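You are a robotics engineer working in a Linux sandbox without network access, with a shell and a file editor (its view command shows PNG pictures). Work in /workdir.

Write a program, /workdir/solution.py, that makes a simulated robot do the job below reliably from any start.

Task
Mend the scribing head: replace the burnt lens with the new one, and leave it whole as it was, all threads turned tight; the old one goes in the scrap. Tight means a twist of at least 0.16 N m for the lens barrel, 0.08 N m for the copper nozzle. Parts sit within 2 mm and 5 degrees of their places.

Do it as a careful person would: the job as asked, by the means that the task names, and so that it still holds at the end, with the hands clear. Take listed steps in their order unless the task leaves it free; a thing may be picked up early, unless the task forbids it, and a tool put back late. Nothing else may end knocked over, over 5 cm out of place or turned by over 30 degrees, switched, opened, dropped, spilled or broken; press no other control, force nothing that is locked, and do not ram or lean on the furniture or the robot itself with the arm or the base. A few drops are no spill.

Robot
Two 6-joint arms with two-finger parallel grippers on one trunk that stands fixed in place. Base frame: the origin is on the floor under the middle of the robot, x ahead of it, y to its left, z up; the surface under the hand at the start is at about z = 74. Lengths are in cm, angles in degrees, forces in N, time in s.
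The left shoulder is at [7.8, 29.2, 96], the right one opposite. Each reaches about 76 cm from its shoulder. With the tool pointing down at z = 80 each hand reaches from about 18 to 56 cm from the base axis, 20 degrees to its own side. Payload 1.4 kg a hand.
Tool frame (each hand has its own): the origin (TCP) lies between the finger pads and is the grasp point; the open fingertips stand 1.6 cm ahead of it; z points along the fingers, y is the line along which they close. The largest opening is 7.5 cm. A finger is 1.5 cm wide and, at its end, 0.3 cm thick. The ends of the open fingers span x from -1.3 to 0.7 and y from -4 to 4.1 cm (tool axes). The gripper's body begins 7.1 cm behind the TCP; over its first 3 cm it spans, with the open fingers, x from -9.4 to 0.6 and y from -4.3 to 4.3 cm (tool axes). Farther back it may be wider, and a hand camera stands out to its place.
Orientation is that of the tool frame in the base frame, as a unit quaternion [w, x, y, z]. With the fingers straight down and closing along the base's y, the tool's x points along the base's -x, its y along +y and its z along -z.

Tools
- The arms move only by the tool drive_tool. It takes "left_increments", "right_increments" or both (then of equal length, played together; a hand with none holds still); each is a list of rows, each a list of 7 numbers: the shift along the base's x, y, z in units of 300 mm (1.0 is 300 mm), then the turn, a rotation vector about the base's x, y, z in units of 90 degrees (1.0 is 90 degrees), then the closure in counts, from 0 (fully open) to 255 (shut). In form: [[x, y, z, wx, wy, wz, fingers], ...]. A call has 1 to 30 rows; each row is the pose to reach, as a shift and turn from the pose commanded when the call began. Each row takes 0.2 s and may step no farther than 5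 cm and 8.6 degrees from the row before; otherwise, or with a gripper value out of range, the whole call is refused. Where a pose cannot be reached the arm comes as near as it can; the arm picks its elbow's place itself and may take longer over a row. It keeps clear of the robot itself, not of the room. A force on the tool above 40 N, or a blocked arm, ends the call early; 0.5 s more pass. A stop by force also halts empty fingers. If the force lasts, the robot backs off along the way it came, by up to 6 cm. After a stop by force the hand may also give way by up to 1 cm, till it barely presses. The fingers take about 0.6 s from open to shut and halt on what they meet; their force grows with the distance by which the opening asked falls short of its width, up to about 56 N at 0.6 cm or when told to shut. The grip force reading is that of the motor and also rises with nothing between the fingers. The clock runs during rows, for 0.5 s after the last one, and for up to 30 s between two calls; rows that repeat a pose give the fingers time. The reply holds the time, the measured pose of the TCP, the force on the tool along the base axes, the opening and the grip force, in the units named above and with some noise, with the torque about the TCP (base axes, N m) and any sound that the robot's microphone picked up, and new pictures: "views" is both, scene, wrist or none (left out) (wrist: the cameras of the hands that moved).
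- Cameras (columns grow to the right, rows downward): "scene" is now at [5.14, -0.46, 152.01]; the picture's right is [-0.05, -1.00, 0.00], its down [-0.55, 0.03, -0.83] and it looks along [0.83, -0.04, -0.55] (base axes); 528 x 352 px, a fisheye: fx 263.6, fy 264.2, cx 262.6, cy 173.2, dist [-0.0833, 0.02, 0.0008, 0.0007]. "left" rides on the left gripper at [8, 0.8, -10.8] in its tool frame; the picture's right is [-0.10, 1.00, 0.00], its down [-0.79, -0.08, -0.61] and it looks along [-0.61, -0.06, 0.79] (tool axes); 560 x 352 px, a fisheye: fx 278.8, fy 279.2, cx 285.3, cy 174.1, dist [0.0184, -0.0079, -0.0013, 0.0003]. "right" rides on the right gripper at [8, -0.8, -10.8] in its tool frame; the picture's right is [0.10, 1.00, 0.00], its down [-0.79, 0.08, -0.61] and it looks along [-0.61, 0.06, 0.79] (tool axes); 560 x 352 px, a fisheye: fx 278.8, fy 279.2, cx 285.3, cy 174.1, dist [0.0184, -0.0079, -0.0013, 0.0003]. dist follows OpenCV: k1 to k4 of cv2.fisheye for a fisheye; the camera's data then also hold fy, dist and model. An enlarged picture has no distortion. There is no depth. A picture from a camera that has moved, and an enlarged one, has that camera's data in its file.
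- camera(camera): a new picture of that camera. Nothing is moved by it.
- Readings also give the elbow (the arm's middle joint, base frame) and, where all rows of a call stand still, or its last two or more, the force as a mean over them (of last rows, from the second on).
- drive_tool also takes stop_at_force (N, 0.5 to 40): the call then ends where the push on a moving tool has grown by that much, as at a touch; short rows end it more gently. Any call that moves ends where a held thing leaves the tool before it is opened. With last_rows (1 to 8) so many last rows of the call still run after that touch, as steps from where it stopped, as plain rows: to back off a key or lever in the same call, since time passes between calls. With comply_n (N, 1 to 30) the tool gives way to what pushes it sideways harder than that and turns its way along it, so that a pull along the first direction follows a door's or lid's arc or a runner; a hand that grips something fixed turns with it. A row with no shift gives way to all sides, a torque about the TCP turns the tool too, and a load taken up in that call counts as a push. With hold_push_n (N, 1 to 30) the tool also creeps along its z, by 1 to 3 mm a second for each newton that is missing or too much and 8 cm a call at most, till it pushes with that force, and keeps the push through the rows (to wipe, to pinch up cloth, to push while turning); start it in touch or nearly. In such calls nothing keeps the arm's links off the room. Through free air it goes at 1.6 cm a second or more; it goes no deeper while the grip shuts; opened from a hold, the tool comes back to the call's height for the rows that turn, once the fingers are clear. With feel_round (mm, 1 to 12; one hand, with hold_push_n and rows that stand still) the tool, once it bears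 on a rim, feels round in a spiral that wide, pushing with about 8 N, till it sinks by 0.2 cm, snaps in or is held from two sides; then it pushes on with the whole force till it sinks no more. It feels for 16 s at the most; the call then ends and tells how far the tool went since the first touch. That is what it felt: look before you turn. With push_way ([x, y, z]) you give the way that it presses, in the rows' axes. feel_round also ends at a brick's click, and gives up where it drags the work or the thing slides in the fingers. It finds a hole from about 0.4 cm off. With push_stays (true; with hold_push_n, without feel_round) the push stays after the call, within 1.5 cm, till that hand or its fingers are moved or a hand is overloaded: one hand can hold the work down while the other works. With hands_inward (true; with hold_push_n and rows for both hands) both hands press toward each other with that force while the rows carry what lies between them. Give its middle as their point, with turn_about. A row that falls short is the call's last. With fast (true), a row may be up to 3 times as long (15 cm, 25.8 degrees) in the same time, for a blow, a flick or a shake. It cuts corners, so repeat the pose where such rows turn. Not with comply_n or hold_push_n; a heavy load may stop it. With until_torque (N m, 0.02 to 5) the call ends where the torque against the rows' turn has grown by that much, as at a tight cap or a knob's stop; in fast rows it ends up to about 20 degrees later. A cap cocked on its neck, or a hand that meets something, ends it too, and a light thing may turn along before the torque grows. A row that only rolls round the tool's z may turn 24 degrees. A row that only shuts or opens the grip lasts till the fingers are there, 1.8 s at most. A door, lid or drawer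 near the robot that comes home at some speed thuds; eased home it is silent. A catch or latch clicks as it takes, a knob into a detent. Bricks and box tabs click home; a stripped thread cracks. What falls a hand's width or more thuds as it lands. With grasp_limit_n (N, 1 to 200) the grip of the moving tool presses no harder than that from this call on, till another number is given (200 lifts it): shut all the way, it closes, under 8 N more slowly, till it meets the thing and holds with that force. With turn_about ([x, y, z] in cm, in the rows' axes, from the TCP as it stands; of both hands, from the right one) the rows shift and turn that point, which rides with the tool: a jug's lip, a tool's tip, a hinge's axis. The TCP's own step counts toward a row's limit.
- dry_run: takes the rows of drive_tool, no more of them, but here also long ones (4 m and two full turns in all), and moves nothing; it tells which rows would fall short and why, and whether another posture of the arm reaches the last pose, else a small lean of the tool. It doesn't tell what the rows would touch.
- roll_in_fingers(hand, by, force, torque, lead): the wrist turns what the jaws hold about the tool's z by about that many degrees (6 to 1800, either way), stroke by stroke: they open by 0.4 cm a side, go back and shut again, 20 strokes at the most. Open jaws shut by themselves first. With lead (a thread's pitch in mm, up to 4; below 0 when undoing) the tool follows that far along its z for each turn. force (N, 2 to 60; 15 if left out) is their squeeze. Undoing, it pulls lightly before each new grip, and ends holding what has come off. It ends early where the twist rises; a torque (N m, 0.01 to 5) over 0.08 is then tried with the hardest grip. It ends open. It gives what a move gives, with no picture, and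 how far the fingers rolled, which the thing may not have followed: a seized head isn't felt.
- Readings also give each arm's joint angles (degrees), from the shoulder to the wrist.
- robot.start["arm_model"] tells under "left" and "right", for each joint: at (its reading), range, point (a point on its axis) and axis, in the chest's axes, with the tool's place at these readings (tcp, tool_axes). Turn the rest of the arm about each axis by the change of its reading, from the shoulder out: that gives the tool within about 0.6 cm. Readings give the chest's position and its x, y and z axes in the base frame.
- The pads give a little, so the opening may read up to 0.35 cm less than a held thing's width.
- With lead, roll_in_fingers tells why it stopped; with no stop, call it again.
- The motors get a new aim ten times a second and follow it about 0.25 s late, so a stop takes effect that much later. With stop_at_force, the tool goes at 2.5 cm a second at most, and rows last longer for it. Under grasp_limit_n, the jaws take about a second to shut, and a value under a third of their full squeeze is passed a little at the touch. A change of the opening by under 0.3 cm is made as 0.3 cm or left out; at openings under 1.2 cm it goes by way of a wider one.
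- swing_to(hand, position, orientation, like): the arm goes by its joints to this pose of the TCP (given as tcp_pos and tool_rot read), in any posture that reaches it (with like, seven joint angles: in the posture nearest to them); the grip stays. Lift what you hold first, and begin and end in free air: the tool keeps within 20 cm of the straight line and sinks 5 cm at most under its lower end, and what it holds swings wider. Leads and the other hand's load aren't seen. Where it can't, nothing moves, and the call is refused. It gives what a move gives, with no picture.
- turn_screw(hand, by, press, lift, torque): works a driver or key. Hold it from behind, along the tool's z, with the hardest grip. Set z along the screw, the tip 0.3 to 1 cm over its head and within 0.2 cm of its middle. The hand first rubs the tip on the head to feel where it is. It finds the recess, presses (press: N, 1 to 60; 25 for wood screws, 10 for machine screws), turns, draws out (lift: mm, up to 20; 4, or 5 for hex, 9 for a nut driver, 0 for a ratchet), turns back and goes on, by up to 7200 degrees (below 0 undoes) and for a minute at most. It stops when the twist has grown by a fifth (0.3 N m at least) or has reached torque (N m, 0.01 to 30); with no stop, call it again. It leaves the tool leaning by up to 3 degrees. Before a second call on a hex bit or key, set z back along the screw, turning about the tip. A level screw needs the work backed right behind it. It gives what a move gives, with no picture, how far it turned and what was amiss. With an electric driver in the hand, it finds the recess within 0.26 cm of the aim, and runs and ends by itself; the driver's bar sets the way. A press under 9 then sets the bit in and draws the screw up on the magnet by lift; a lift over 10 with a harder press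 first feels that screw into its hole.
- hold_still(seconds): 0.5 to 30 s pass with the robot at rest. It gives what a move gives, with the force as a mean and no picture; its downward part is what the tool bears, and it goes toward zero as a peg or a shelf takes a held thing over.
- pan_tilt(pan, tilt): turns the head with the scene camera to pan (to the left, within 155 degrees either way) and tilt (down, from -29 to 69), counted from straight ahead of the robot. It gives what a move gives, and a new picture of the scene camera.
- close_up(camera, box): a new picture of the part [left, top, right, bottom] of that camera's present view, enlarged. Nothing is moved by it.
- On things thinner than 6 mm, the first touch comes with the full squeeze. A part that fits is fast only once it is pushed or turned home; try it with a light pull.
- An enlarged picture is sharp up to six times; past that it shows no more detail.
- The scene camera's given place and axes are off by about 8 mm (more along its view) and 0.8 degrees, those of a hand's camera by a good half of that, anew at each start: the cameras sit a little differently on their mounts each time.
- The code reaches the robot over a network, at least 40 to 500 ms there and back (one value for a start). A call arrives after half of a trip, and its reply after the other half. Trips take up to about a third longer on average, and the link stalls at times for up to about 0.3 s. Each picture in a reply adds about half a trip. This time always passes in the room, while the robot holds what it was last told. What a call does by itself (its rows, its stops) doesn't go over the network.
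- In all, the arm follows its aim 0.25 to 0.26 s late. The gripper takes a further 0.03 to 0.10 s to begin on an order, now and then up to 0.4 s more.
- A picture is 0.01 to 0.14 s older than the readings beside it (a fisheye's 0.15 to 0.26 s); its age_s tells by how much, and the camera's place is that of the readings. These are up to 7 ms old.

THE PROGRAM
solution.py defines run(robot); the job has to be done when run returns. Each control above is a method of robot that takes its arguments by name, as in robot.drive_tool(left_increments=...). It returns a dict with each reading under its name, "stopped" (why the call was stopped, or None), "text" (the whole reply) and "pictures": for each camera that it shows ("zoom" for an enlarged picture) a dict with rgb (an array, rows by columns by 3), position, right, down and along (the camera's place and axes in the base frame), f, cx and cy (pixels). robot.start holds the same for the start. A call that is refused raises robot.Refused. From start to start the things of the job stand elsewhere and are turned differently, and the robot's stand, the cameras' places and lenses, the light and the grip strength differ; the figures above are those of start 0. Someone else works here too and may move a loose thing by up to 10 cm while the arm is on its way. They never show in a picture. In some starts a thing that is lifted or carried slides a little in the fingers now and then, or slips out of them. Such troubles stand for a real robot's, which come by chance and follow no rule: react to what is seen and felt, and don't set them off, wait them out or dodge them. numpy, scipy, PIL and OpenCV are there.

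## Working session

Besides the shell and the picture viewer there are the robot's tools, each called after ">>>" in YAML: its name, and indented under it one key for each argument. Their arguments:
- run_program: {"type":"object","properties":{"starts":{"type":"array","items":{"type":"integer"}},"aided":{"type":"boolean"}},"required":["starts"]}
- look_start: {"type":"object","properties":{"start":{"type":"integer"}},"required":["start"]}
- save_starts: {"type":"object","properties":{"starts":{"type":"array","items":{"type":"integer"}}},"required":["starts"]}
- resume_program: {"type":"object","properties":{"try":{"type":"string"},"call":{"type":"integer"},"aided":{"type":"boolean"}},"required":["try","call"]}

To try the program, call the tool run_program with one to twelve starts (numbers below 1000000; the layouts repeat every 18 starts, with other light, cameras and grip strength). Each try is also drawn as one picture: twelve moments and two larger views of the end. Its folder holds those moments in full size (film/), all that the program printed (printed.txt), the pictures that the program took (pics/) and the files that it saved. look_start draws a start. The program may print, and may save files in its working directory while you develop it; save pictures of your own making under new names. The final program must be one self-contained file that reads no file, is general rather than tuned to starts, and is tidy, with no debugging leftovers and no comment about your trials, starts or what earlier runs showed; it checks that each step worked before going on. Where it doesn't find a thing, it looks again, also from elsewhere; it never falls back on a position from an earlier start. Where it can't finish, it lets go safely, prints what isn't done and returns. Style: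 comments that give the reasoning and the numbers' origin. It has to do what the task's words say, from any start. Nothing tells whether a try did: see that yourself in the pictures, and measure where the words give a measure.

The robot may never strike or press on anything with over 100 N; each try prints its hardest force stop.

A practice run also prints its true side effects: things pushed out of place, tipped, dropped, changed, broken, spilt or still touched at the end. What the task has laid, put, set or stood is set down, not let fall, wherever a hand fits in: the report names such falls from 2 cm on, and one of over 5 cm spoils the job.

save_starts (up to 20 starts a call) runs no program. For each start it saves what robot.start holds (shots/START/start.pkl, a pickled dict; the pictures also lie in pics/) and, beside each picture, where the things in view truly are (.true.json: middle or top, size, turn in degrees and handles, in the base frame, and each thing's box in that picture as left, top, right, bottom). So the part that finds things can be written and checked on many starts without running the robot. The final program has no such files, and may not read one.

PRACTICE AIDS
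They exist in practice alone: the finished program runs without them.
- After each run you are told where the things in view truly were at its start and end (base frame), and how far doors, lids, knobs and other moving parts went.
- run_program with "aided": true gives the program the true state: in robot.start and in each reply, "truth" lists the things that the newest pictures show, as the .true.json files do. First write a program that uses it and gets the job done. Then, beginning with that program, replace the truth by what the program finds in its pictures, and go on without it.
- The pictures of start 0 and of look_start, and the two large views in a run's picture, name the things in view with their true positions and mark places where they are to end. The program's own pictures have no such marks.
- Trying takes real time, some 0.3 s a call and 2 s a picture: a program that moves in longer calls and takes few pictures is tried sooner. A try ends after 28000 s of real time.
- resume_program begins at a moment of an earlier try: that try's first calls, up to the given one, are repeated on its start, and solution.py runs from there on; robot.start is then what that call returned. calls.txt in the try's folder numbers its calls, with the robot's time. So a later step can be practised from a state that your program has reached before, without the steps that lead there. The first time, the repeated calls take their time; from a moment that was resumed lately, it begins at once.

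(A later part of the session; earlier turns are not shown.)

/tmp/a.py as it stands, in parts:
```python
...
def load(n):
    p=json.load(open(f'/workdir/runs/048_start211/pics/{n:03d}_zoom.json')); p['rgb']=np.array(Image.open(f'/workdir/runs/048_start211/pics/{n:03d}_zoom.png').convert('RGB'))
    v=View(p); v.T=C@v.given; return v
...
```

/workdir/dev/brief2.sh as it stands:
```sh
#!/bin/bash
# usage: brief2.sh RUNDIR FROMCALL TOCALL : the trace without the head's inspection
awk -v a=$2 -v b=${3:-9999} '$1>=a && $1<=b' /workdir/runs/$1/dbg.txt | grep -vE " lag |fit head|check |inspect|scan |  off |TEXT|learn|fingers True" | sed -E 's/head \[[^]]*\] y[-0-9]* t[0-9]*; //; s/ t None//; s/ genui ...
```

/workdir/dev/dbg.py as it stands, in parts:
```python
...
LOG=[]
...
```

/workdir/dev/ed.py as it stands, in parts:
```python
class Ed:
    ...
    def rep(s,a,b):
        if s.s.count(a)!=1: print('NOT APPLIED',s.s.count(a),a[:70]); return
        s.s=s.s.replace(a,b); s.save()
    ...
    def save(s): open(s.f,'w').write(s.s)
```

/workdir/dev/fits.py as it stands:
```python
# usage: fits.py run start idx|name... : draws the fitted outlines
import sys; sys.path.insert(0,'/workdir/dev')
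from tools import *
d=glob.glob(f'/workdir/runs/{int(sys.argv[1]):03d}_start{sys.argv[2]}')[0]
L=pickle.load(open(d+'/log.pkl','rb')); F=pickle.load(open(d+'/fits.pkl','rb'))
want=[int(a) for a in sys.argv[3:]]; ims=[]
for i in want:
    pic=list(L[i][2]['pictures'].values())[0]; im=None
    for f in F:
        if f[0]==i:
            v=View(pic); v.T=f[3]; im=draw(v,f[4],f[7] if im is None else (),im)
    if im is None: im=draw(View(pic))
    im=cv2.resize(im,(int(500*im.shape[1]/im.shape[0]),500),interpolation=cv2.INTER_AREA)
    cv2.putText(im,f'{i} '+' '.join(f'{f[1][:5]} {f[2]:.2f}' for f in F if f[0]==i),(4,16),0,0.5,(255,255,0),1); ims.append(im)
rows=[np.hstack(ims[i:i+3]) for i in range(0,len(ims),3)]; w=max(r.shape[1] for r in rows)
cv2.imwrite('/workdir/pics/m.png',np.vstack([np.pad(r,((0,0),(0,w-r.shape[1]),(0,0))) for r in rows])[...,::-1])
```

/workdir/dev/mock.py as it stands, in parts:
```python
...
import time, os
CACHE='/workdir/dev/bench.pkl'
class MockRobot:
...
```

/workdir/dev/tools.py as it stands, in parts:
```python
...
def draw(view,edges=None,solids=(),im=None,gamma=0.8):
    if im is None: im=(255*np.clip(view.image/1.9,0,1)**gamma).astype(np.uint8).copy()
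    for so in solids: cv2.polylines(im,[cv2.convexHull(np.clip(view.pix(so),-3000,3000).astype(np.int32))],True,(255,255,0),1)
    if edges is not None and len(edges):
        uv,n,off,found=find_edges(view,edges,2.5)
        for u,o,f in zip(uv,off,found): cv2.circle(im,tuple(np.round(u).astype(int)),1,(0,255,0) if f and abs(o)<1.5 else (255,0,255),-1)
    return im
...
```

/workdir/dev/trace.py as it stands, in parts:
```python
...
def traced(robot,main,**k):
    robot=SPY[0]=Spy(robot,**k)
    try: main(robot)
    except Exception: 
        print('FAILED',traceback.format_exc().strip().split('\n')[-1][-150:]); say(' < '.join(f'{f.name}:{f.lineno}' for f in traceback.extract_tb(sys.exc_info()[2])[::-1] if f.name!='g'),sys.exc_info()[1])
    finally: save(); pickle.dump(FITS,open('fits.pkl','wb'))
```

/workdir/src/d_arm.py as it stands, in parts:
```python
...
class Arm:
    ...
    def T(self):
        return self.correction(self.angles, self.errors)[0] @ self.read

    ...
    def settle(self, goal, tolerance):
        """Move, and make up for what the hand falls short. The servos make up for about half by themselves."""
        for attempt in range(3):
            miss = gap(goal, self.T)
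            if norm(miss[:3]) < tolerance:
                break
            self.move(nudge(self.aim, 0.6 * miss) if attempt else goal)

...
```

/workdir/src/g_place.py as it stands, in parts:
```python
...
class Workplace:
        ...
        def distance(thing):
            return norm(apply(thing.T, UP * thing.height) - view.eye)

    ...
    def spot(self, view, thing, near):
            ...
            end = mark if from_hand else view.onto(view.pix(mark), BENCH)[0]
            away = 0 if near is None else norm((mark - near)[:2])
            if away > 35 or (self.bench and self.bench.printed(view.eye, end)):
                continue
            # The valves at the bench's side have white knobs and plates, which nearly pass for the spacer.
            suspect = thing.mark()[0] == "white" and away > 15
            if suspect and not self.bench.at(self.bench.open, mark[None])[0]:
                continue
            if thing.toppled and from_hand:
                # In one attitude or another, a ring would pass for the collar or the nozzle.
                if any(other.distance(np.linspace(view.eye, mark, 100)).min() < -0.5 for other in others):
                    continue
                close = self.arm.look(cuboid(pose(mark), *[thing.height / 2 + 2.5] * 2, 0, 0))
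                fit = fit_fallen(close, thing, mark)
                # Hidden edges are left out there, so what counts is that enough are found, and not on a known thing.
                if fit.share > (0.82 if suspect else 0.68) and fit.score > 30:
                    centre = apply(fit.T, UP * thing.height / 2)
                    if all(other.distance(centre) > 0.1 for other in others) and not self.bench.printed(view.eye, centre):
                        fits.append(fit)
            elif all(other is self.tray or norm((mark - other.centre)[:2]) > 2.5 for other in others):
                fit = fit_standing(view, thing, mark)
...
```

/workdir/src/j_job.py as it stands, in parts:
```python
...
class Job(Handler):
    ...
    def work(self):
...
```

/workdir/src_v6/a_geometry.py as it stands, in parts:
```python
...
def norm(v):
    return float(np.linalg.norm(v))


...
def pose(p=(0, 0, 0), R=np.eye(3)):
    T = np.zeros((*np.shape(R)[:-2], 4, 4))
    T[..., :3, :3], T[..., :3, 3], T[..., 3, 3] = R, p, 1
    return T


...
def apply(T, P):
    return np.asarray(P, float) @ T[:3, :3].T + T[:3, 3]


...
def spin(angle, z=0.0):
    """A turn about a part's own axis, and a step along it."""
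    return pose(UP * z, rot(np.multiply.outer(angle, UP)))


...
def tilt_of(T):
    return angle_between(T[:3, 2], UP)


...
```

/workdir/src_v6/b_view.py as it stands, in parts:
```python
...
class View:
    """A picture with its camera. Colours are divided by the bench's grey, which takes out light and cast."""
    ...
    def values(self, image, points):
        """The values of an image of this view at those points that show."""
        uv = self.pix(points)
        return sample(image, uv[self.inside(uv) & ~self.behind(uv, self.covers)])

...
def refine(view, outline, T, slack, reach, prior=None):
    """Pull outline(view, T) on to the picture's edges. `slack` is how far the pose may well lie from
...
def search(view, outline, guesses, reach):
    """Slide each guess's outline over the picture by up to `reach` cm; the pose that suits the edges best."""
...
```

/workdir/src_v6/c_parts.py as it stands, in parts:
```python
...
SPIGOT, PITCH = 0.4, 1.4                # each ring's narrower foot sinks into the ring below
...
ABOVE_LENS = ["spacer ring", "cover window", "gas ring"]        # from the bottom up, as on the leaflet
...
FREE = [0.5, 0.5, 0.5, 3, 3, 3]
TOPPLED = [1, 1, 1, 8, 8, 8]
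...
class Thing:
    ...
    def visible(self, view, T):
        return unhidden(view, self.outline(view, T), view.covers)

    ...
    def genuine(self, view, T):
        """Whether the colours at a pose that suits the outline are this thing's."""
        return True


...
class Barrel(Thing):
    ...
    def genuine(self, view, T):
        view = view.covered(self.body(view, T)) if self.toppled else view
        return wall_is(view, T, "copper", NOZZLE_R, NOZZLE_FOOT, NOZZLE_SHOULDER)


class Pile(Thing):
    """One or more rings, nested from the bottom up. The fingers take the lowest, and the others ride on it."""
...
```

View /workdir/pics/m.png

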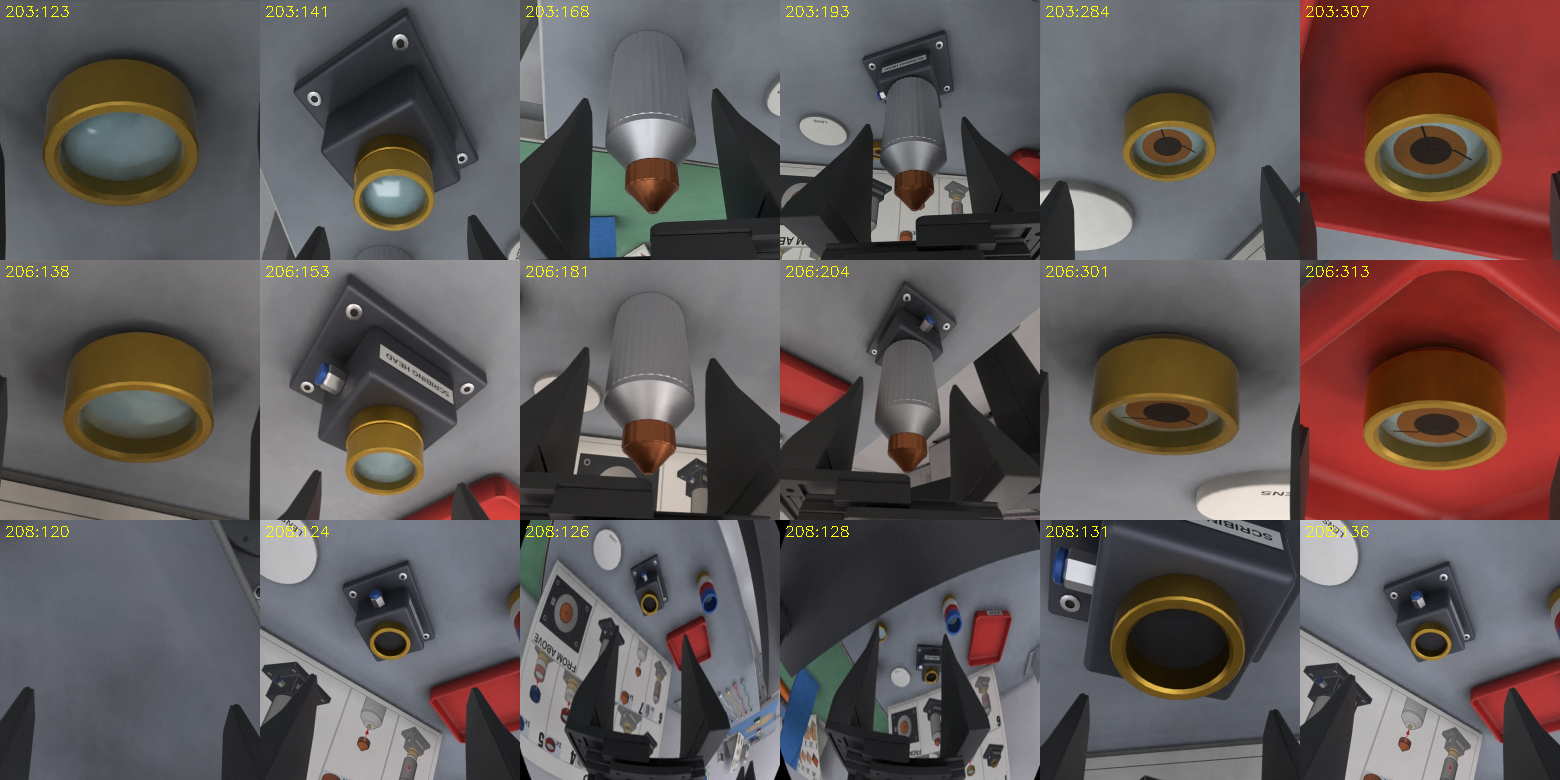

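```bash
cd /workdir; python3 - <<'EOF'
import sys
sys.path.insert(0,'/workdir/dev')
from ed import Ed
e=Ed('g_place.py')
e.rep('''            if thing.toppled and from_hand:
                # In one attitude or another, a ring would pass for the collar or the nozzle.
                if any(other.distance(np.linspace(view.eye, mark, 100)).min() < -0.5 for other in others):
                    continue
''','''            # The collar or the nozzle would pass for a ring that lies on the bench beyond it.
            if from_hand and any(other.distance(np.linspace(view.eye, mark, 100)).min() < -0.5 for other in others):
                continue
            if thing.toppled and from_hand:
''')
EOF
cat > dev/r7.py <<'EOF'
# a miscount of the commanded pose after the new lens has been picked
def run(robot):
    _pick=Job.pick; done=[]
    def pick(self,part,goal):
        _pick(self,part,goal)
        if part.rings==[NEW] and not done:
            done.append(1); self.arm.command=pose([-0.6,0.4,-0.6])@self.arm.command; print('MISCOUNT',len(LOG))
    Job.pick=pick
    traced(robot,lambda robot:Job(robot).work())
EOF
dev/mk.sh dev/trace.py dev/r7.py; cd dev; OMP_NUM_THREADS=1 timeout 200 python3 mock.py q 3 13 2>&1 | tail -5
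```

```text
The head is mended.
3 right ok 18s rows 939 calls 134 looks 55 
The head is mended.
13 left ok 14s rows 916 calls 131 looks 54 
```

>>> run_program:
  starts: [208,211]
  aided: true

```text
start 208: the program ran to its end; ended at 561 s after 294 calls; force stops 0; side effects: none; picture: runs/052_start208/film.png
truly, at the start (base frame, cm): scribing head middle [36.2, -5.1, 76.6], turned -114.0 degrees; lens middle [23.3, -7.0, 74.9], turned 128.0 degrees; lens barrel middle [36.2, -5.1, 82.7], turned -114.0 degrees; copper nozzle middle [36.2, -5.1, 87.5], turned -114.0 degrees; scrap top [37.0, 13.3, 74.4], turned 74.0 degrees; lens coaster middle [38.5, -16.0, 74.3], turned -90.0 degrees; scrap tray middle [37.0, 13.3, 75.1], turned -106.0 degrees; leaflet middle [54.4, -5.1, 88.3], turned -88.0 degrees
truly, at the end (base frame, cm): scribing head middle [36.3, -4.8, 76.6], turned -119.0 degrees; lens middle [36.3, -4.8, 79.7], turned 120.0 degrees; lens barrel middle [36.3, -4.8, 82.7], turned -46.0 degrees; copper nozzle middle [36.3, -4.8, 87.5], turned -46.0 degrees; burnt lens middle [37.3, 13.3, 75.3], turned -109.0 degrees; scrap top [37.0, 13.3, 74.4], turned 74.0 degrees; red hose plug middle [30.3, 46.8, 74.7], turned -180.0 degrees; green hose plug middle [26.1, 48.3, 74.7], turned -180.0 degrees; yellow hose plug middle [34.5, 48.3, 74.7], turned -180.0 degrees; white hose plug middle [38.7, 46.8, 74.7], turned -180.0 degrees; blue hose plug middle [42.9, 48.3, 74.7], turned -180.0 degrees; lens coaster middle [38.5, -16.0, 74.3], turned -90.0 degrees; scrap tray middle [37.0, 13.3, 75.1], turned -106.0 degrees; leaflet middle [54.4, -5.1, 88.3], turned -88.0 degrees
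Trouble: the new lens is not where or as it was.
MISCOUNT 113
The head is mended.

start 211: the program ran to its end; ended at 1039 s after 458 calls; force stops 1, the hardest at 49 N; side effects: none; picture: runs/052_start211/film.png
truly, at the start (base frame, cm): scribing head middle [38.0, 7.0, 76.6], turned -39.0 degrees; lens middle [24.9, 1.4, 74.9], turned -162.0 degrees; lens barrel middle [38.0, 7.0, 82.7], turned -39.0 degrees; copper nozzle middle [38.0, 7.0, 87.5], turned -39.0 degrees; scrap top [39.4, 24.2, 74.4], turned 85.0 degrees; scrap tray middle [39.4, 24.2, 75.1], turned -95.0 degrees; lens coaster middle [38.5, -16.0, 74.3], turned -90.0 degrees; leaflet middle [56.2, -0.8, 88.3], turned -92.0 degrees; red hose plug middle [30.3, 46.8, 74.7], turned -180.0 degrees; white hose plug middle [38.7, 46.8, 74.7], turned -180.0 degrees; green hose plug middle [26.1, 48.3, 74.7], turned -180.0 degrees; yellow hose plug middle [34.5, 48.3, 74.7], turned -180.0 degrees; blue hose plug middle [42.9, 48.3, 74.7], turned -180.0 degrees
truly, at the end (base frame, cm): scribing head middle [38.1, 6.9, 76.6], turned -39.0 degrees; lens middle [38.1, 6.9, 79.7], turned -151.0 degrees; spacer ring middle [38.0, 6.8, 81.1], turned 119.0 degrees; cover window middle [38.0, 6.9, 82.5], turned -118.0 degrees; lens barrel middle [38.1, 6.9, 82.7], turned 46.0 degrees; copper nozzle middle [38.1, 6.9, 87.5], turned 46.0 degrees; burnt lens middle [39.9, 24.3, 75.3], turned -11.0 degrees; scrap top [39.4, 24.2, 74.4], turned 85.0 degrees; red hose plug middle [30.9, 46.2, 74.7], turned 177.0 degrees; green hose plug middle [28.0, 48.8, 74.7], turned -152.0 degrees; yellow hose plug middle [34.5, 48.3, 74.7], turned -180.0 degrees; scrap tray middle [39.4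, 24.2, 75.1], turned -95.0 degrees; lens coaster middle [38.5, -16.0, 74.3], turned -90.0 degrees
Trouble: the burnt lens with what is on it has slid in the fingers.
Trouble: the burnt lens with what is on it is not where or as it was.
Trouble: the fingers did not shut on the gas ring.
Trouble: the cover window is not where or as it was.
Trouble: the spacer ring is not where or as it was.
Trouble: the spacer ring is not where or as it was.
MISCOUNT 274
The head is mended.
```

```bash
cd /workdir; dev/brief2.sh 052_start211 72 275 190 | grep -vE "route|fit |squeeze \(15, 3.49\) True" | head -90; grep -E "TEXT" runs/052_start211/dbg.txt | cut -c1-300; grep TRUE runs/052_start211/dbg.txt | tail -1 | cut -c1-330; for s in 208 211; do awk '$1>=(('$s'==208)?113:274) && /lag/' runs/052_start$s/dbg.txt | head -16 | cut -c1-60 | tr '\n' '|' | sed -E 's/  +/ /g'; echo; done
```

```text
 72 TRUE 
 72 pick burnt lens with what is on it
 83 set_down burnt lens with what is on it t 158.7
 85 !! the burnt lens with what is on it has slid in the fingers
 85 set_down burnt lens with what is on it
 92 !! the burnt lens with what is on it is not where or as it was
 96 TRUE spacer [27.3, 14.5, 75.7] t90; cover [26.1, 15.4, 75.7] t90; gas [24.8, 16.3, 75.7] t90; burnt [31.3, 10.5, 74.9] t0
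 96 find_missing 
 111 spot burnt lens 1 [30.3 10.6 74.9] axis [-0.01 -0.02 1. ] toppled True
 112 spot cover window 1 [24.7 15.7 75.6] axis [0.81 -0.59 -0.01] toppled True
 113 spot gas ring 1 [23.7 16.4 75.5] axis [-0.81 0.59 -0.01] toppled True
 118 spot spacer ring 1 [26.3 14.6 75.7] axis [-0.82 0.58 -0.01] toppled True
 118 TRUE spacer [27.3, 14.5, 75.7] t90; cover [26.1, 15.4, 75.7] t90; gas [24.8, 16.3, 75.7] t90; burnt [31.3, 10.5, 74.9] t0
 118 pick burnt lens scrap tray
 126 set_down burnt lens scrap tray t 252.9
 134 TRUE spacer [27.3, 14.5, 75.7] t90; cover [26.1, 15.4, 75.7] t90; gas [24.8, 16.3, 75.7] t90; burnt [39.9, 24.3, 75.3] t0
 134 pick gas ring
 143 set_down gas ring t 314.4
 150 TRUE spacer [28.2, 31.6, 75.7] t90; cover [28.1, 33.0, 75.7] t90; gas [28.1, 34.6, 75.7] t90; burnt [39.9, 24.3, 75.3] t0
 150 pick gas ring
 160 squeeze (15, 3.49) False 0.43
 160 !! the fingers did not shut on the gas ring
 164 TRUE spacer [28.2, 31.2, 75.7] t90; cover [29.3, 32.2, 75.7] t90; gas [30.4, 33.2, 75.8] t90; burnt [39.9, 24.3, 75.3] t0
 164 pick gas ring
 176 set_down gas ring t 449.1
 184 TRUE spacer [22.1, 11.6, 74.9] t180; cover [26.5, 11.0, 74.9] t0; gas [28.4, -18.5, 74.9] t0; burnt [39.9, 24.3, 75.3] t0
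 184 pick cover window
 187 !! the cover window is not where or as it was
 191 TRUE spacer [22.1, 11.6, 74.9] t180; cover [26.5, 11.0, 74.9] t0; gas [28.4, -18.5, 74.9] t0; burnt [39.9, 24.3, 75.3] t0
 191 find_missing 
 194 spot cover window 1 [25.6 11.1 74.9] axis [-0.01 -0.02 1. ] toppled True
 194 TRUE spacer [22.1, 11.6, 74.9] t180; cover [26.5, 11.0, 74.9] t0; gas [28.4, -18.5, 74.9] t0; burnt [39.9, 24.3, 75.3] t0
 194 pick cover window
 201 set_down cover window t 556.5
 209 TRUE spacer [22.1, 11.6, 74.9] t180; cover [28.6, 35.0, 74.9] t0; gas [28.4, -18.5, 74.9] t0; burnt [39.9, 24.3, 75.3] t0
 209 pick spacer ring
 212 !! the spacer ring is not where or as it was
 216 TRUE spacer [22.1, 11.6, 74.9] t180; cover [28.6, 35.0, 74.9] t0; gas [28.4, -18.5, 74.9] t0; burnt [39.9, 24.3, 75.3] t0
 216 find_missing 
 221 spot spacer ring 1 [21.2 11.8 74.9] axis [0.01 0.02 -1. ] toppled True
 221 TRUE spacer [22.1, 11.6, 74.9] t180; cover [28.6, 35.0, 74.9] t0; gas [28.4, -18.5, 74.9] t0; burnt [39.9, 24.3, 75.3] t0
 221 pick spacer ring
 231 set_down spacer ring t 657.1
 239 !! the spacer ring is not where or as it was
 243 TRUE spacer [28.1, 13.8, 75.8] t72; cover [28.6, 35.0, 74.9] t0; gas [28.4, -18.5, 74.9] t0; burnt [39.9, 24.3, 75.3] t0
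 243 find_missing 
 248 spot spacer ring 1 [27.1 14. 75.8] axis [0.07 -0.96 0.29] toppled True
 248 TRUE spacer [28.1, 13.8, 75.8] t72; cover [28.6, 35.0, 74.9] t0; gas [28.4, -18.5, 74.9] t0; burnt [39.9, 24.3, 75.3] t0
 248 pick spacer ring
 256 set_down spacer ring t 716.0
 263 TRUE spacer [28.3, 13.1, 74.9] t0; cover [28.6, 35.0, 74.9] t0; gas [28.4, -18.5, 74.9] t0; burnt [39.9, 24.3, 75.3] t0
 263 pick new lens head
 273 put_on new lens t 744.6
 159   TEXT ['stops so far: 1, the hardest at 49 N', 'stopped in row 2 (left hand): the force on the tool passed its limit at 49 N (the readings are from after the stop); the commanded pose is now the measured one']
 458    TRUE head [38.1, 6.9, 76.6] y-39 t0; lens [38.1, 6.9, 79.7] y-151 t0; barrel [38.1, 6.9, 82.7] y46 t0; spacer [38.0, 6.8, 81.1] y119 t0; cover [38.0, 6.9, 82.5] y-118 t0; gas [38.0, 6.9, 83.9] y132 t0; burnt [39.9, 24.3, 75.3] y-11 t0
 113 lag [ 0.62 -0.32 0.69 0.01 -0.19 0.15] F [-3.1 -2.| 115 lag [ 0.34 -0.27 0.39 -0.04 -0.13 -0.15] F [ 2.6 1.| 117 lag [ 0.37 -0.43 0.37 -0.31 0.17 -0.17] F [ 2.1 1.| 119 lag [ 0.37 -0.41 0.43 -0.43 0.24 -0.17] F [ 3.1 1.| 121 lag [ 0.44 -0.36 0.4 -0.02 0.05 -0.11] F [ 2.4 1.| 123 lag [ 0.38 -0.39 0.34 0.1 0.05 -0.05] F [ 2.6 1.| 124 lag [ 0.44 -0.31 0.61 0.25 -0.04 -0.06] F [0.72 0.1| 127 lag [ 0.4 -0.38 0.26 0.1 0.02 -0.16] F [-0.2 -0.| 130 lag [ 0.35 -0.29 0.25 -0.22 0.23 -0.1 ] F [ 2.2 3.| 132 lag [ 0.13 -0.25 0.43 0.02 0.31 0.17] F [-0.6 -1.| 134 lag [ 0.3 -0.22 0.36 -0.09 0.29 0.24] F [-1.5 -2.| 135 lag [ 0.21 -0.12 0.37 0.06 0.07 -0. ] F [-0.9 -0.| 136 lag [ 0.23 -0.11 0.46 0.12 0.01 -0.09] F [ 0.7 -0.| 140 lag [ 0.19 -0.03 0.27 0.03 -0.07 0.29] F [-1.1 -0.| 144 lag [ 0.15 -0.11 0.25 0.01 0.26 0.05] F [-2.9 -2.| 150 lag [ 0.05 -0.08 0.34 0.12 0.11 0.21] F [ 0.19 -0|
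 274 lag [ 0.62 -0.41 0.65 -0.31 -0.01 0.05] F [-3.18 2| 276 lag [ 0.4 -0.23 0.28 0.35 0.31 0.18] F [ 2.4 -1.| 278 lag [ 0.44 -0.23 0.35 0.27 0.15 0.11] F [ 2.6 -1.| 280 lag [ 0.37 -0.2 0.35 0.51 0.21 0.12] F [ 2.3 -2.| 282 lag [ 0.36 -0.18 0.57 0.46 0.09 0.11] F [-1.99 1| 285 lag [ 0.35 -0.26 0.38 0.07 -0.01 0.23] F [-0.3 -0.| 288 lag [ 0.2 -0.18 0.33 0.63 0.17 -0.1 ] F [ 1.13 -1| 290 lag [ 0.19 -0.11 0.28 -0.24 0.23 -0.3 ] F [0.9 0.6 | 292 lag [ 0.21 -0.06 0.24 -0.15 -0.15 -0.16] F [ 2.6 -2.| 293 lag [ 0.24 -0.07 0.3 -0.17 -0.16 -0.26] F [ 1. -0.| 294 lag [ 0.19 -0.08 0.33 -0.24 -0.15 0.06] F [0.6 0.7 | 297 lag [ 0.28 -0.21 0.17 -0.23 -0.4 -0.04] F [-1.8 1.| 303 lag [ 0.12 -0.08 0.31 -0.19 0.31 -0.09] F [-0.05 0| 321 lag [-0.02 -0.06 0.28 -0.25 -0.19 0.1 ] F [ 0.49 -0| 340 lag [-0.04 -0.03 0.19 -0.06 0.01 0.02] F [0.35 0.0| 353 lag [-0.17 0.12 -0.25 0.12 0.28 -0.3 ] F [ 0.4 0.|
```

```bash
cd /workdir; awk '$1>=78 && $1<=92' runs/052_start211/dbg.txt | cut -c1-170; python3 dev/fits.py 52 211 $(python3 - <<'EOF'
import pickle
L=pickle.load(open('/workdir/runs/052_start211/log.pkl','rb'))
print(*[i for i in range(76,94) if L[i][2].get('pictures')][-3:], *[i for i in range(150,160) if L[i][2].get('pictures')][-3:])
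EOF
); awk '$1>=134 && $1<=161' runs/052_start211/dbg.txt | grep -v TRUE | cut -c1-150
```

```text
  81   squeeze (15, 3.49) True 3.46
  83  set_down burnt lens with what is on it t 158.7
  83   route 11 to [26.64 14.91 78.58] hd -68 lean 15 clear 1.8
  85   fit burnt lens with what is on it 0.15 d [-0.16  0.41  0.14 -0.94  1.15  0.  ] at [26.56 15.07 76.26] genuine False
  85   fit burnt lens with what is on it 0.17 d [ 0.02  0.63  0.06  2.46 -0.53 -0.02] at [26.73 15.3  76.18] genuine False
  85   !! the burnt lens with what is on it has slid in the fingers
  85  set_down burnt lens with what is on it t None
  85   route 1 to [26.65 12.91 78.58] hd -72 lean 15 clear 2.7
  87   fit burnt lens with what is on it 0.17 d [-0.    0.39 -0.06  0.53  1.7  -0.02] at [26.81 12.96 76.05] genuine False
  87   fit burnt lens with what is on it 0.18 d [-0.03  0.25 -0.1  -0.4   1.97  0.  ] at [26.79 12.82 76.  ] genuine False
  88   lag [-0.22  0.24  0.05  0.5   0.38  0.24] F [-0.3  1.7  1.5] M 0.0 hd -71.6 z 77.35
  89   lag [-0.21  0.24  0.25  0.35  0.62  0.38] F [-2.61  1.4  13.74] M 0.03 hd -71.4 z 76.59
  92   fit burnt lens with what is on it 0.05 d [-0.96  0.18 -0.19 -0.36 -0.55 -0.01] at [25.77 12.87 73.81] genuine False
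  92   !! the burnt lens with what is on it is not where or as it was
 134   fit burnt lens 0.97 d [ 0.15  0.08 -0.07  0.83 -0.24  0.06] at [38.48 24.24 74.39] genuine True
 134  pick gas ring t None
 135   route 13 to [24.03 16.13 79.87] hd -36 lean 7 clear 1.8
 137   fit gas ring 0.80 d [-0.38 -0.1   0.23  1.57  2.19 -0.57] at [24.04 15.75 75.74] genuine True
 139   fit gas ring 0.62 d [-0.09 -0.1   0.05  0.21  0.2  -0.44] at [23.94 15.65 75.8 ] genuine True
 141   squeeze (15, 3.49) True 3.34
 142   lag [ 0.53 -0.4  -0.03 -0.77 -0.99 -0.12] F [ 3.7 -1.9  6.8] M -0.02 hd -37.3 z 76.81
 143  set_down gas ring t 314.4
 143   route 10 to [26.78 34.72 78.74] hd -90 lean 8 clear 1.1
 145   fit gas ring 0.86 d [ 0.16  0.03  0.19 -0.78 -0.   -0.78] at [26.88 33.9  77.88] genuine True
 147   lag [-0.06  0.06  0.22  0.33 -0.1  -0.13] F [-0.16 -3.16 13.65] M 0.0 hd -89.3 z 76.52
 150   fit gas ring 0.74 d [ 0.01 -0.14  0.08  3.25  0.01  0.16] at [26.78 33.7  75.82] genuine True
 150  pick gas ring t None
 151   route 31 to [26.76 38.23 79.2 ] hd 90 lean 42 clear 2.2
 154   fit gas ring 0.69 d [-0.61 -0.59 -0.29 -1.79  0.11 -2.1 ] at [26.16 33.11 75.54] genuine True
 155   lag [ 0.43  0.5   0.67  0.4  -1.34  0.14] F [-2.4 10.1 24.7] M 0.39 hd 88.2 z 76.95
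 156   fit gas ring 0.62 d [-0.22 -0.36  0.03 -0.88  0.01  1.37] at [25.94 32.76 75.57] genuine True
 157   lag [ 0.69  0.62  0.61  0.87 -2.4  -0.25] F [-1.8 10.6 25.4] M 0.37 hd 89.2 z 76.88
 158   lag [ 1.04  0.78  0.87  0.54 -3.8   0.14] F [-1.7 12.1 34.6] M 0.47 hd 89.8 z 76.8
 159   TEXT ['stops so far: 1, the hardest at 49 N', 'stopped in row 2 (left hand): the force on the tool passed its limit at 49 N (the readings are f
 159   lag [0. 0. 0. 0. 0. 0.] F [-1.4  5.8 18.4] M 0.31 hd 90.3 z 77.07
 160   squeeze (15, 3.49) False 0.43
 160   !! the fingers did not shut on the gas ring
```

View /workdir/pics/m.png

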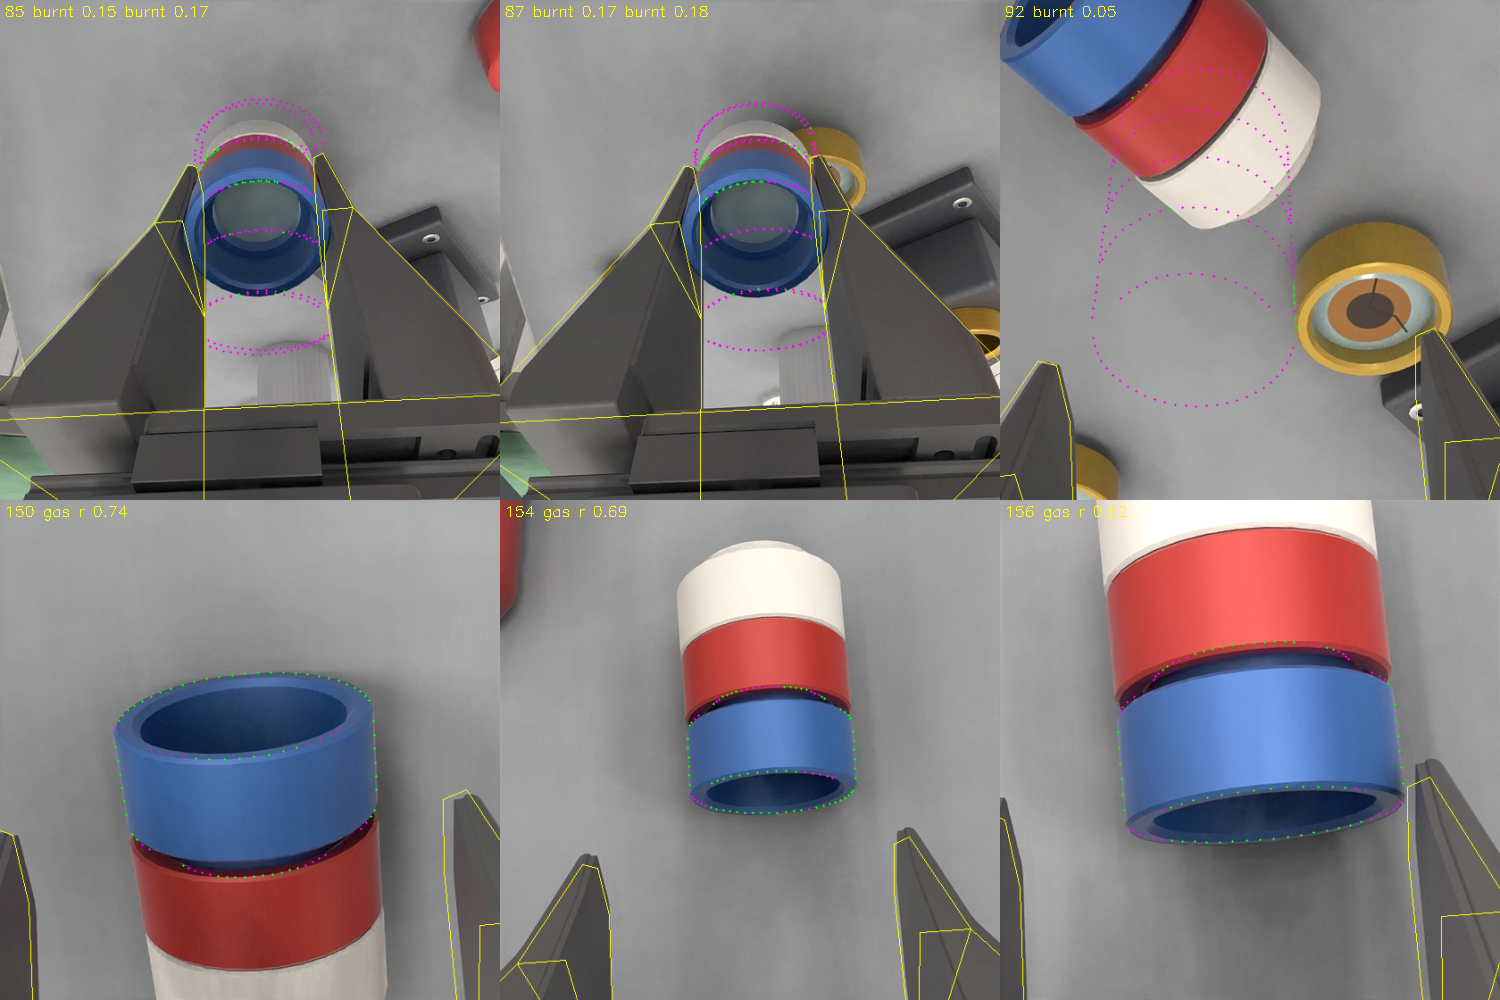

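```bash
cd /workdir; python3 - <<'EOF'
import sys
sys.path.insert(0,'/workdir/dev')
from ed import Ed
e=Ed('d_arm.py')
e.rep('''        """Move, and make up for what the hand falls short. The servos make up for about half by themselves."""
        for attempt in range(3):
            miss = gap(goal, self.T)
            if norm(miss[:3]) < tolerance:
''','''        """Move, and make up for what the hand falls short, unless it bears on something: in free air the
        force reads under 8 N. The servos make up for about half by themselves."""
        for attempt in range(3):
            miss = gap(goal, self.T)
            if norm(miss[:3]) < tolerance or (attempt and norm(self.force) > 15):
''')
e=Ed('c_parts.py')
e.s+='''
def fit_caught(view, pile, axis):
    """What is left of a held pile that has slipped, if that shows. The fingers have shut on one of the
    upper rings, and it may hang tilted about the `axis` along which they close."""
    pads = apply(pile.T, UP * pile.grip_height)
    for lost in range(len(pile.rings)):
        rest = Pile(pile.rings[lost:])
        guesses = [pose(pads, rot(tilt * axis)) @ pose(-pads) @ pile.T @ spin(0, -drop) for tilt in range(-36, 37, 12) for drop in (0, 1)]
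        fits = [refine(view, rest.visible, search(view, rest.visible, [T], 1.2), TOPPLED, 0.4) for T in guesses]
        fit = max(fits, key=lambda fit: fit.score * rest.genuine(view, fit.T))
        if fit.share > rest.sure and rest.genuine(view, fit.T):
            rest.T = fit.T
            return rest
    return None

'''
e.save()
EOF
tail -22 src/c_parts.py | head -8; cat > dev/caught.py <<'EOF'
import sys,time; sys.path.insert(0,'/workdir/dev')
from tools import *
ims=[]
for d in sorted(glob.glob('/workdir/runs/0[345]*_start*')):
    try: txt=open(d+'/dbg.txt').read()
    except Exception: continue
    idx=[int(l.split()[0]) for l in txt.split('\n') if '!!' in l and ('has slid' in l or 'some of' in l)]
    if not idx: continue
    L=pickle.load(open(d+'/log.pkl','rb')); F=pickle.load(open(d+'/fits.pkl','rb'))
    fs=[f for f in F if f[0]>=idx[0] and f[0]<idx[0]+4 and len(f[8][0])>1 and f[1]!='head']
    for i in sorted({f[0] for f in fs}):
        f=[f for f in fs if f[0]==i][0]
        v=View(list(L[i][2]['pictures'].values())[0]); v.T=f[3]; v.covers=f[7]
        k=[k for n,k,r in L[:i] if n=='drive_tool'][-1]; s='left' if 'left_increments' in k else 'right'
        r=[r for n,k,r in L[:i] if n=='drive_tool'][-1]; w,x,y,z=r[s+'_tool_rot']; R=v.T[:3,:3]@v.given[:3,:3].T@Rotation.from_quat([x,y,z,w]).as_matrix()
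        pile=Pile(f[8][0]); pile.T=f[6]; t=time.process_time(); rest=fit_caught(v,pile,R[:,1]); t=time.process_time()-t
        tr=[(q['name'][:5],round(q['middle'][2],1)) for q in L[i][2].get('truth',[]) if q['name'] in('burnt lens',*ABOVE_LENS)]
        print(d.split('/')[-1],i,len(pile.rings),'->',rest and (len(rest.rings),round(tilt_of(rest.T)),round(refine(v,rest.visible,rest.T,FREE,0.1).share,2),[round(apply(rest.T,UP*(0.9+PITCH*l))[2],1) for l in range(len(rest.rings))]),f'{t:.1f}s',tr)
        im=draw(v,rest.visible(v,rest.T) if rest else None); ims.append(cv2.resize(im,(320,320),interpolation=cv2.INTER_AREA))
ims=ims[-15:]; ims+=[ims[0]*0]*(-len(ims)%5)
cv2.imwrite('/workdir/pics/m.png',np.vstack([np.hstack(ims[i:i+5]) for i in range(0,len(ims),5)])[...,::-1])
EOF
OMP_NUM_THREADS=1 python3 dev/caught.py
```

```text
        offset = R[:, 2] * (thing.mark()[1] - 0.3)
        height = offset[2] - np.vstack(thing.solids(pose(R=R)))[:, 2].min()
        guess = search(view, thing.visible, [pose(view.onto(view.pix(mark), BENCH + height)[0] - offset, R)], 1.3)
        if thing.genuine(view, guess):
            fits.append(refine(view, thing.visible, guess, [2, 2, 2, 20, 20, 20], 0.45))
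    fits = [fit for fit in fits if len(thing.rings) < 2 or (tilt_of(fit.T) < 30 and fit.share > 0.8)]
    return weigh_rivals(view, thing, best_fit(view, thing, fits))
Traceback (most recent call last):
  File "/workdir/dev/caught.py", line 17, in <module>
    tr=[(q['name'][:5],round(q['middle'][2],1)) for q in L[i][2].get('truth',[]) if q['name'] in('burnt lens',*ABOVE_LENS)]
                             ~^^^^^^^^^^
KeyError: 'middle'
```

View /workdir/pics/m.png

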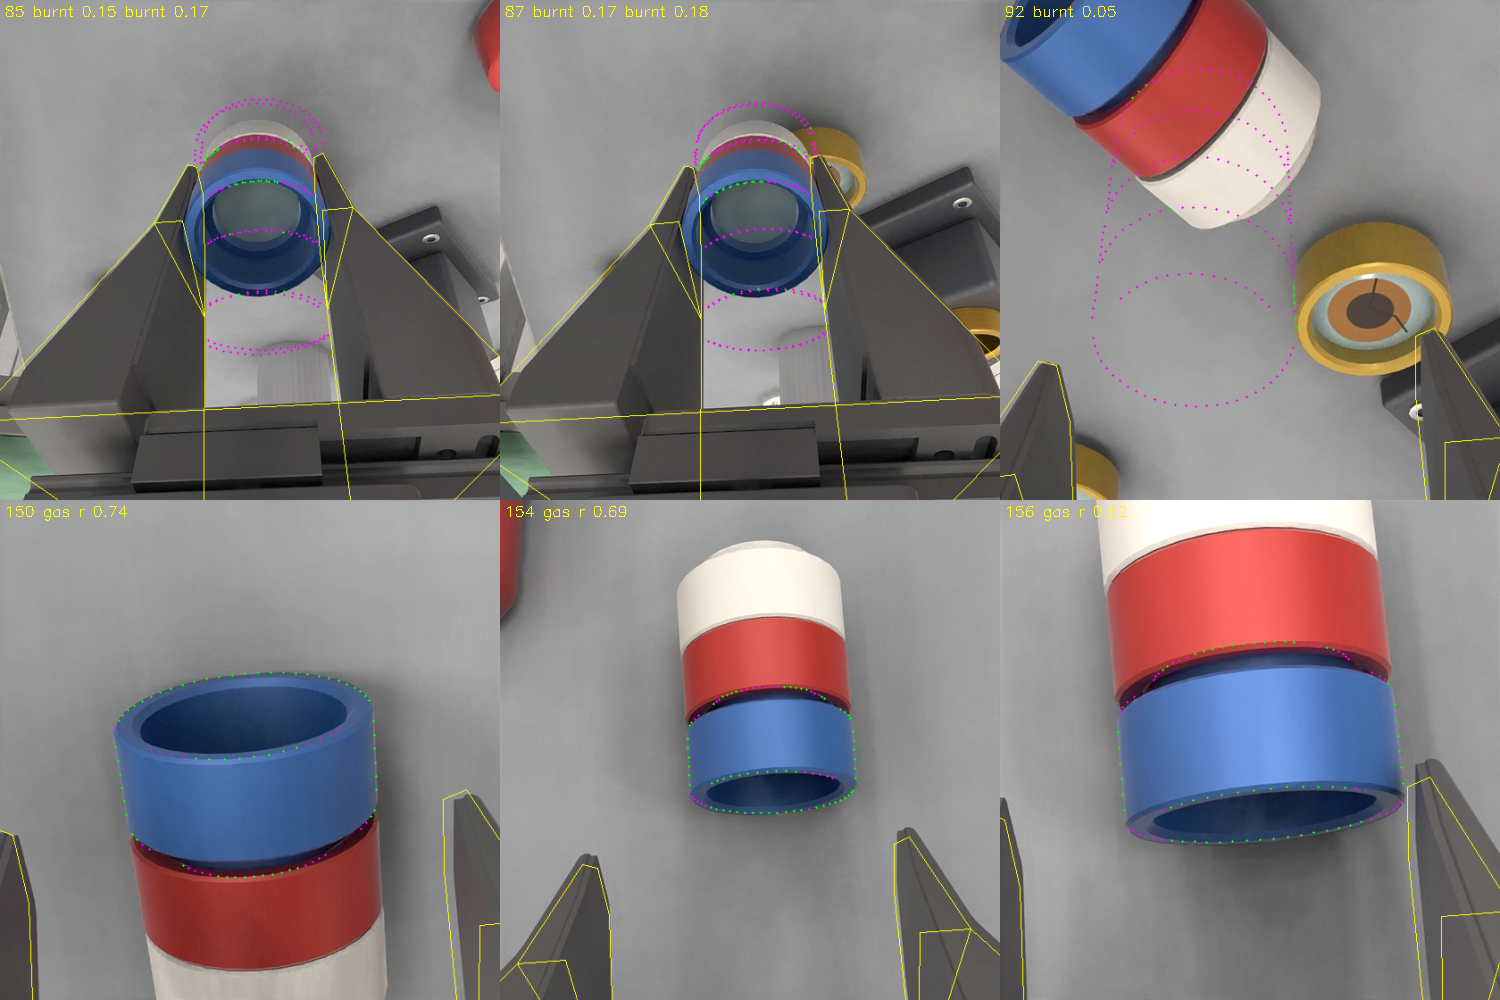

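```bash
cd /workdir; sed -i "s/round(q\['middle'\]\[2\],1)/round([v for v in q.values() if isinstance(v,list) and len(v)==3][0][2],1)/" dev/caught.py; OMP_NUM_THREADS=1 python3 dev/caught.py 2>&1 | sed 's/np.float64//g' | cut -c1-200
```

```text
042_start156 88 4 -> (3, 1, 0.94, [(76.1), (77.5), (78.9)]) 3.4s [('space', 76.1), ('cover', 77.5), ('gas r', 78.9), ('burnt', 74.9)]
046_start187 122 3 -> (2, 10, 0.95, [(83.1), (84.4)]) 2.1s [('space', 76.3), ('cover', 83.0), ('gas r', 84.4), ('burnt', 74.9)]
046_start187 124 3 -> (2, 11, 0.96, [(76.9), (78.3)]) 2.2s [('cover', 76.9), ('gas r', 78.3)]
046_start188 87 4 -> (3, 0, 0.97, [(77.0), (78.4), (79.8)]) 2.5s [('space', 77.0), ('cover', 78.4), ('gas r', 79.8)]
046_start188 89 4 -> (3, 1, 0.97, [(76.8), (78.2), (79.6)]) 2.6s [('space', 76.8), ('cover', 78.2), ('gas r', 79.6)]
046_start189 88 4 -> (3, 20, 0.98, [(77.2), (78.5), (79.9)]) 2.5s [('space', 76.8), ('cover', 78.1), ('gas r', 79.4)]
046_start189 90 4 -> (3, 20, 0.98, [(77.2), (78.5), (79.9)]) 2.2s [('space', 76.8), ('cover', 78.1), ('gas r', 79.4)]
046_start190 103 4 -> (3, 0, 0.93, [(76.9), (78.3), (79.7)]) 2.2s [('space', 77.0), ('cover', 78.4), ('gas r', 79.8)]
046_start190 105 4 -> (3, 0, 0.91, [(76.9), (78.3), (79.7)]) 2.3s [('space', 77.0), ('cover', 78.4), ('gas r', 79.8)]
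047_start187 131 3 -> (2, 6, 0.93, [(82.4), (83.8)]) 2.1s [('space', 76.3), ('cover', 82.2), ('gas r', 83.6), ('burnt', 74.9)]
047_start187 133 3 -> (2, 6, 0.99, [(76.2), (77.6)]) 2.4s [('cover', 76.2), ('gas r', 77.6)]
047_start189 92 4 -> (3, 20, 0.96, [(77.2), (78.5), (79.9)]) 2.1s [('space', 76.7), ('cover', 78.1), ('gas r', 79.3)]
047_start189 94 4 -> (3, 20, 0.98, [(77.2), (78.5), (79.9)]) 2.1s [('space', 76.7), ('cover', 78.1), ('gas r', 79.3)]
047_start191 93 4 -> None 4.4s [('space', 76.8), ('cover', 78.3), ('gas r', 79.7)]
047_start191 95 4 -> (2, 11, 0.79, [(78.4), (79.8)]) 3.4s [('space', 76.8), ('cover', 78.3), ('gas r', 79.7)]
047_start192 86 4 -> (3, 12, 0.99, [(76.9), (78.3), (79.7)]) 2.8s [('space', 76.8), ('cover', 78.1), ('gas r', 79.5)]
047_start192 88 4 -> (3, 12, 0.99, [(76.9), (78.3), (79.7)]) 3.3s [('space', 76.8), ('cover', 78.1), ('gas r', 79.5)]
052_start211 85 4 -> None 5.4s [('space', 76.9), ('cover', 78.2), ('gas r', 79.4)]
052_start211 87 4 -> (3, 25, 0.76, [(76.9), (78.2), (79.5)]) 3.3s [('space', 76.8), ('cover', 78.1), ('gas r', 79.3), ('burnt', 74.9)]
```

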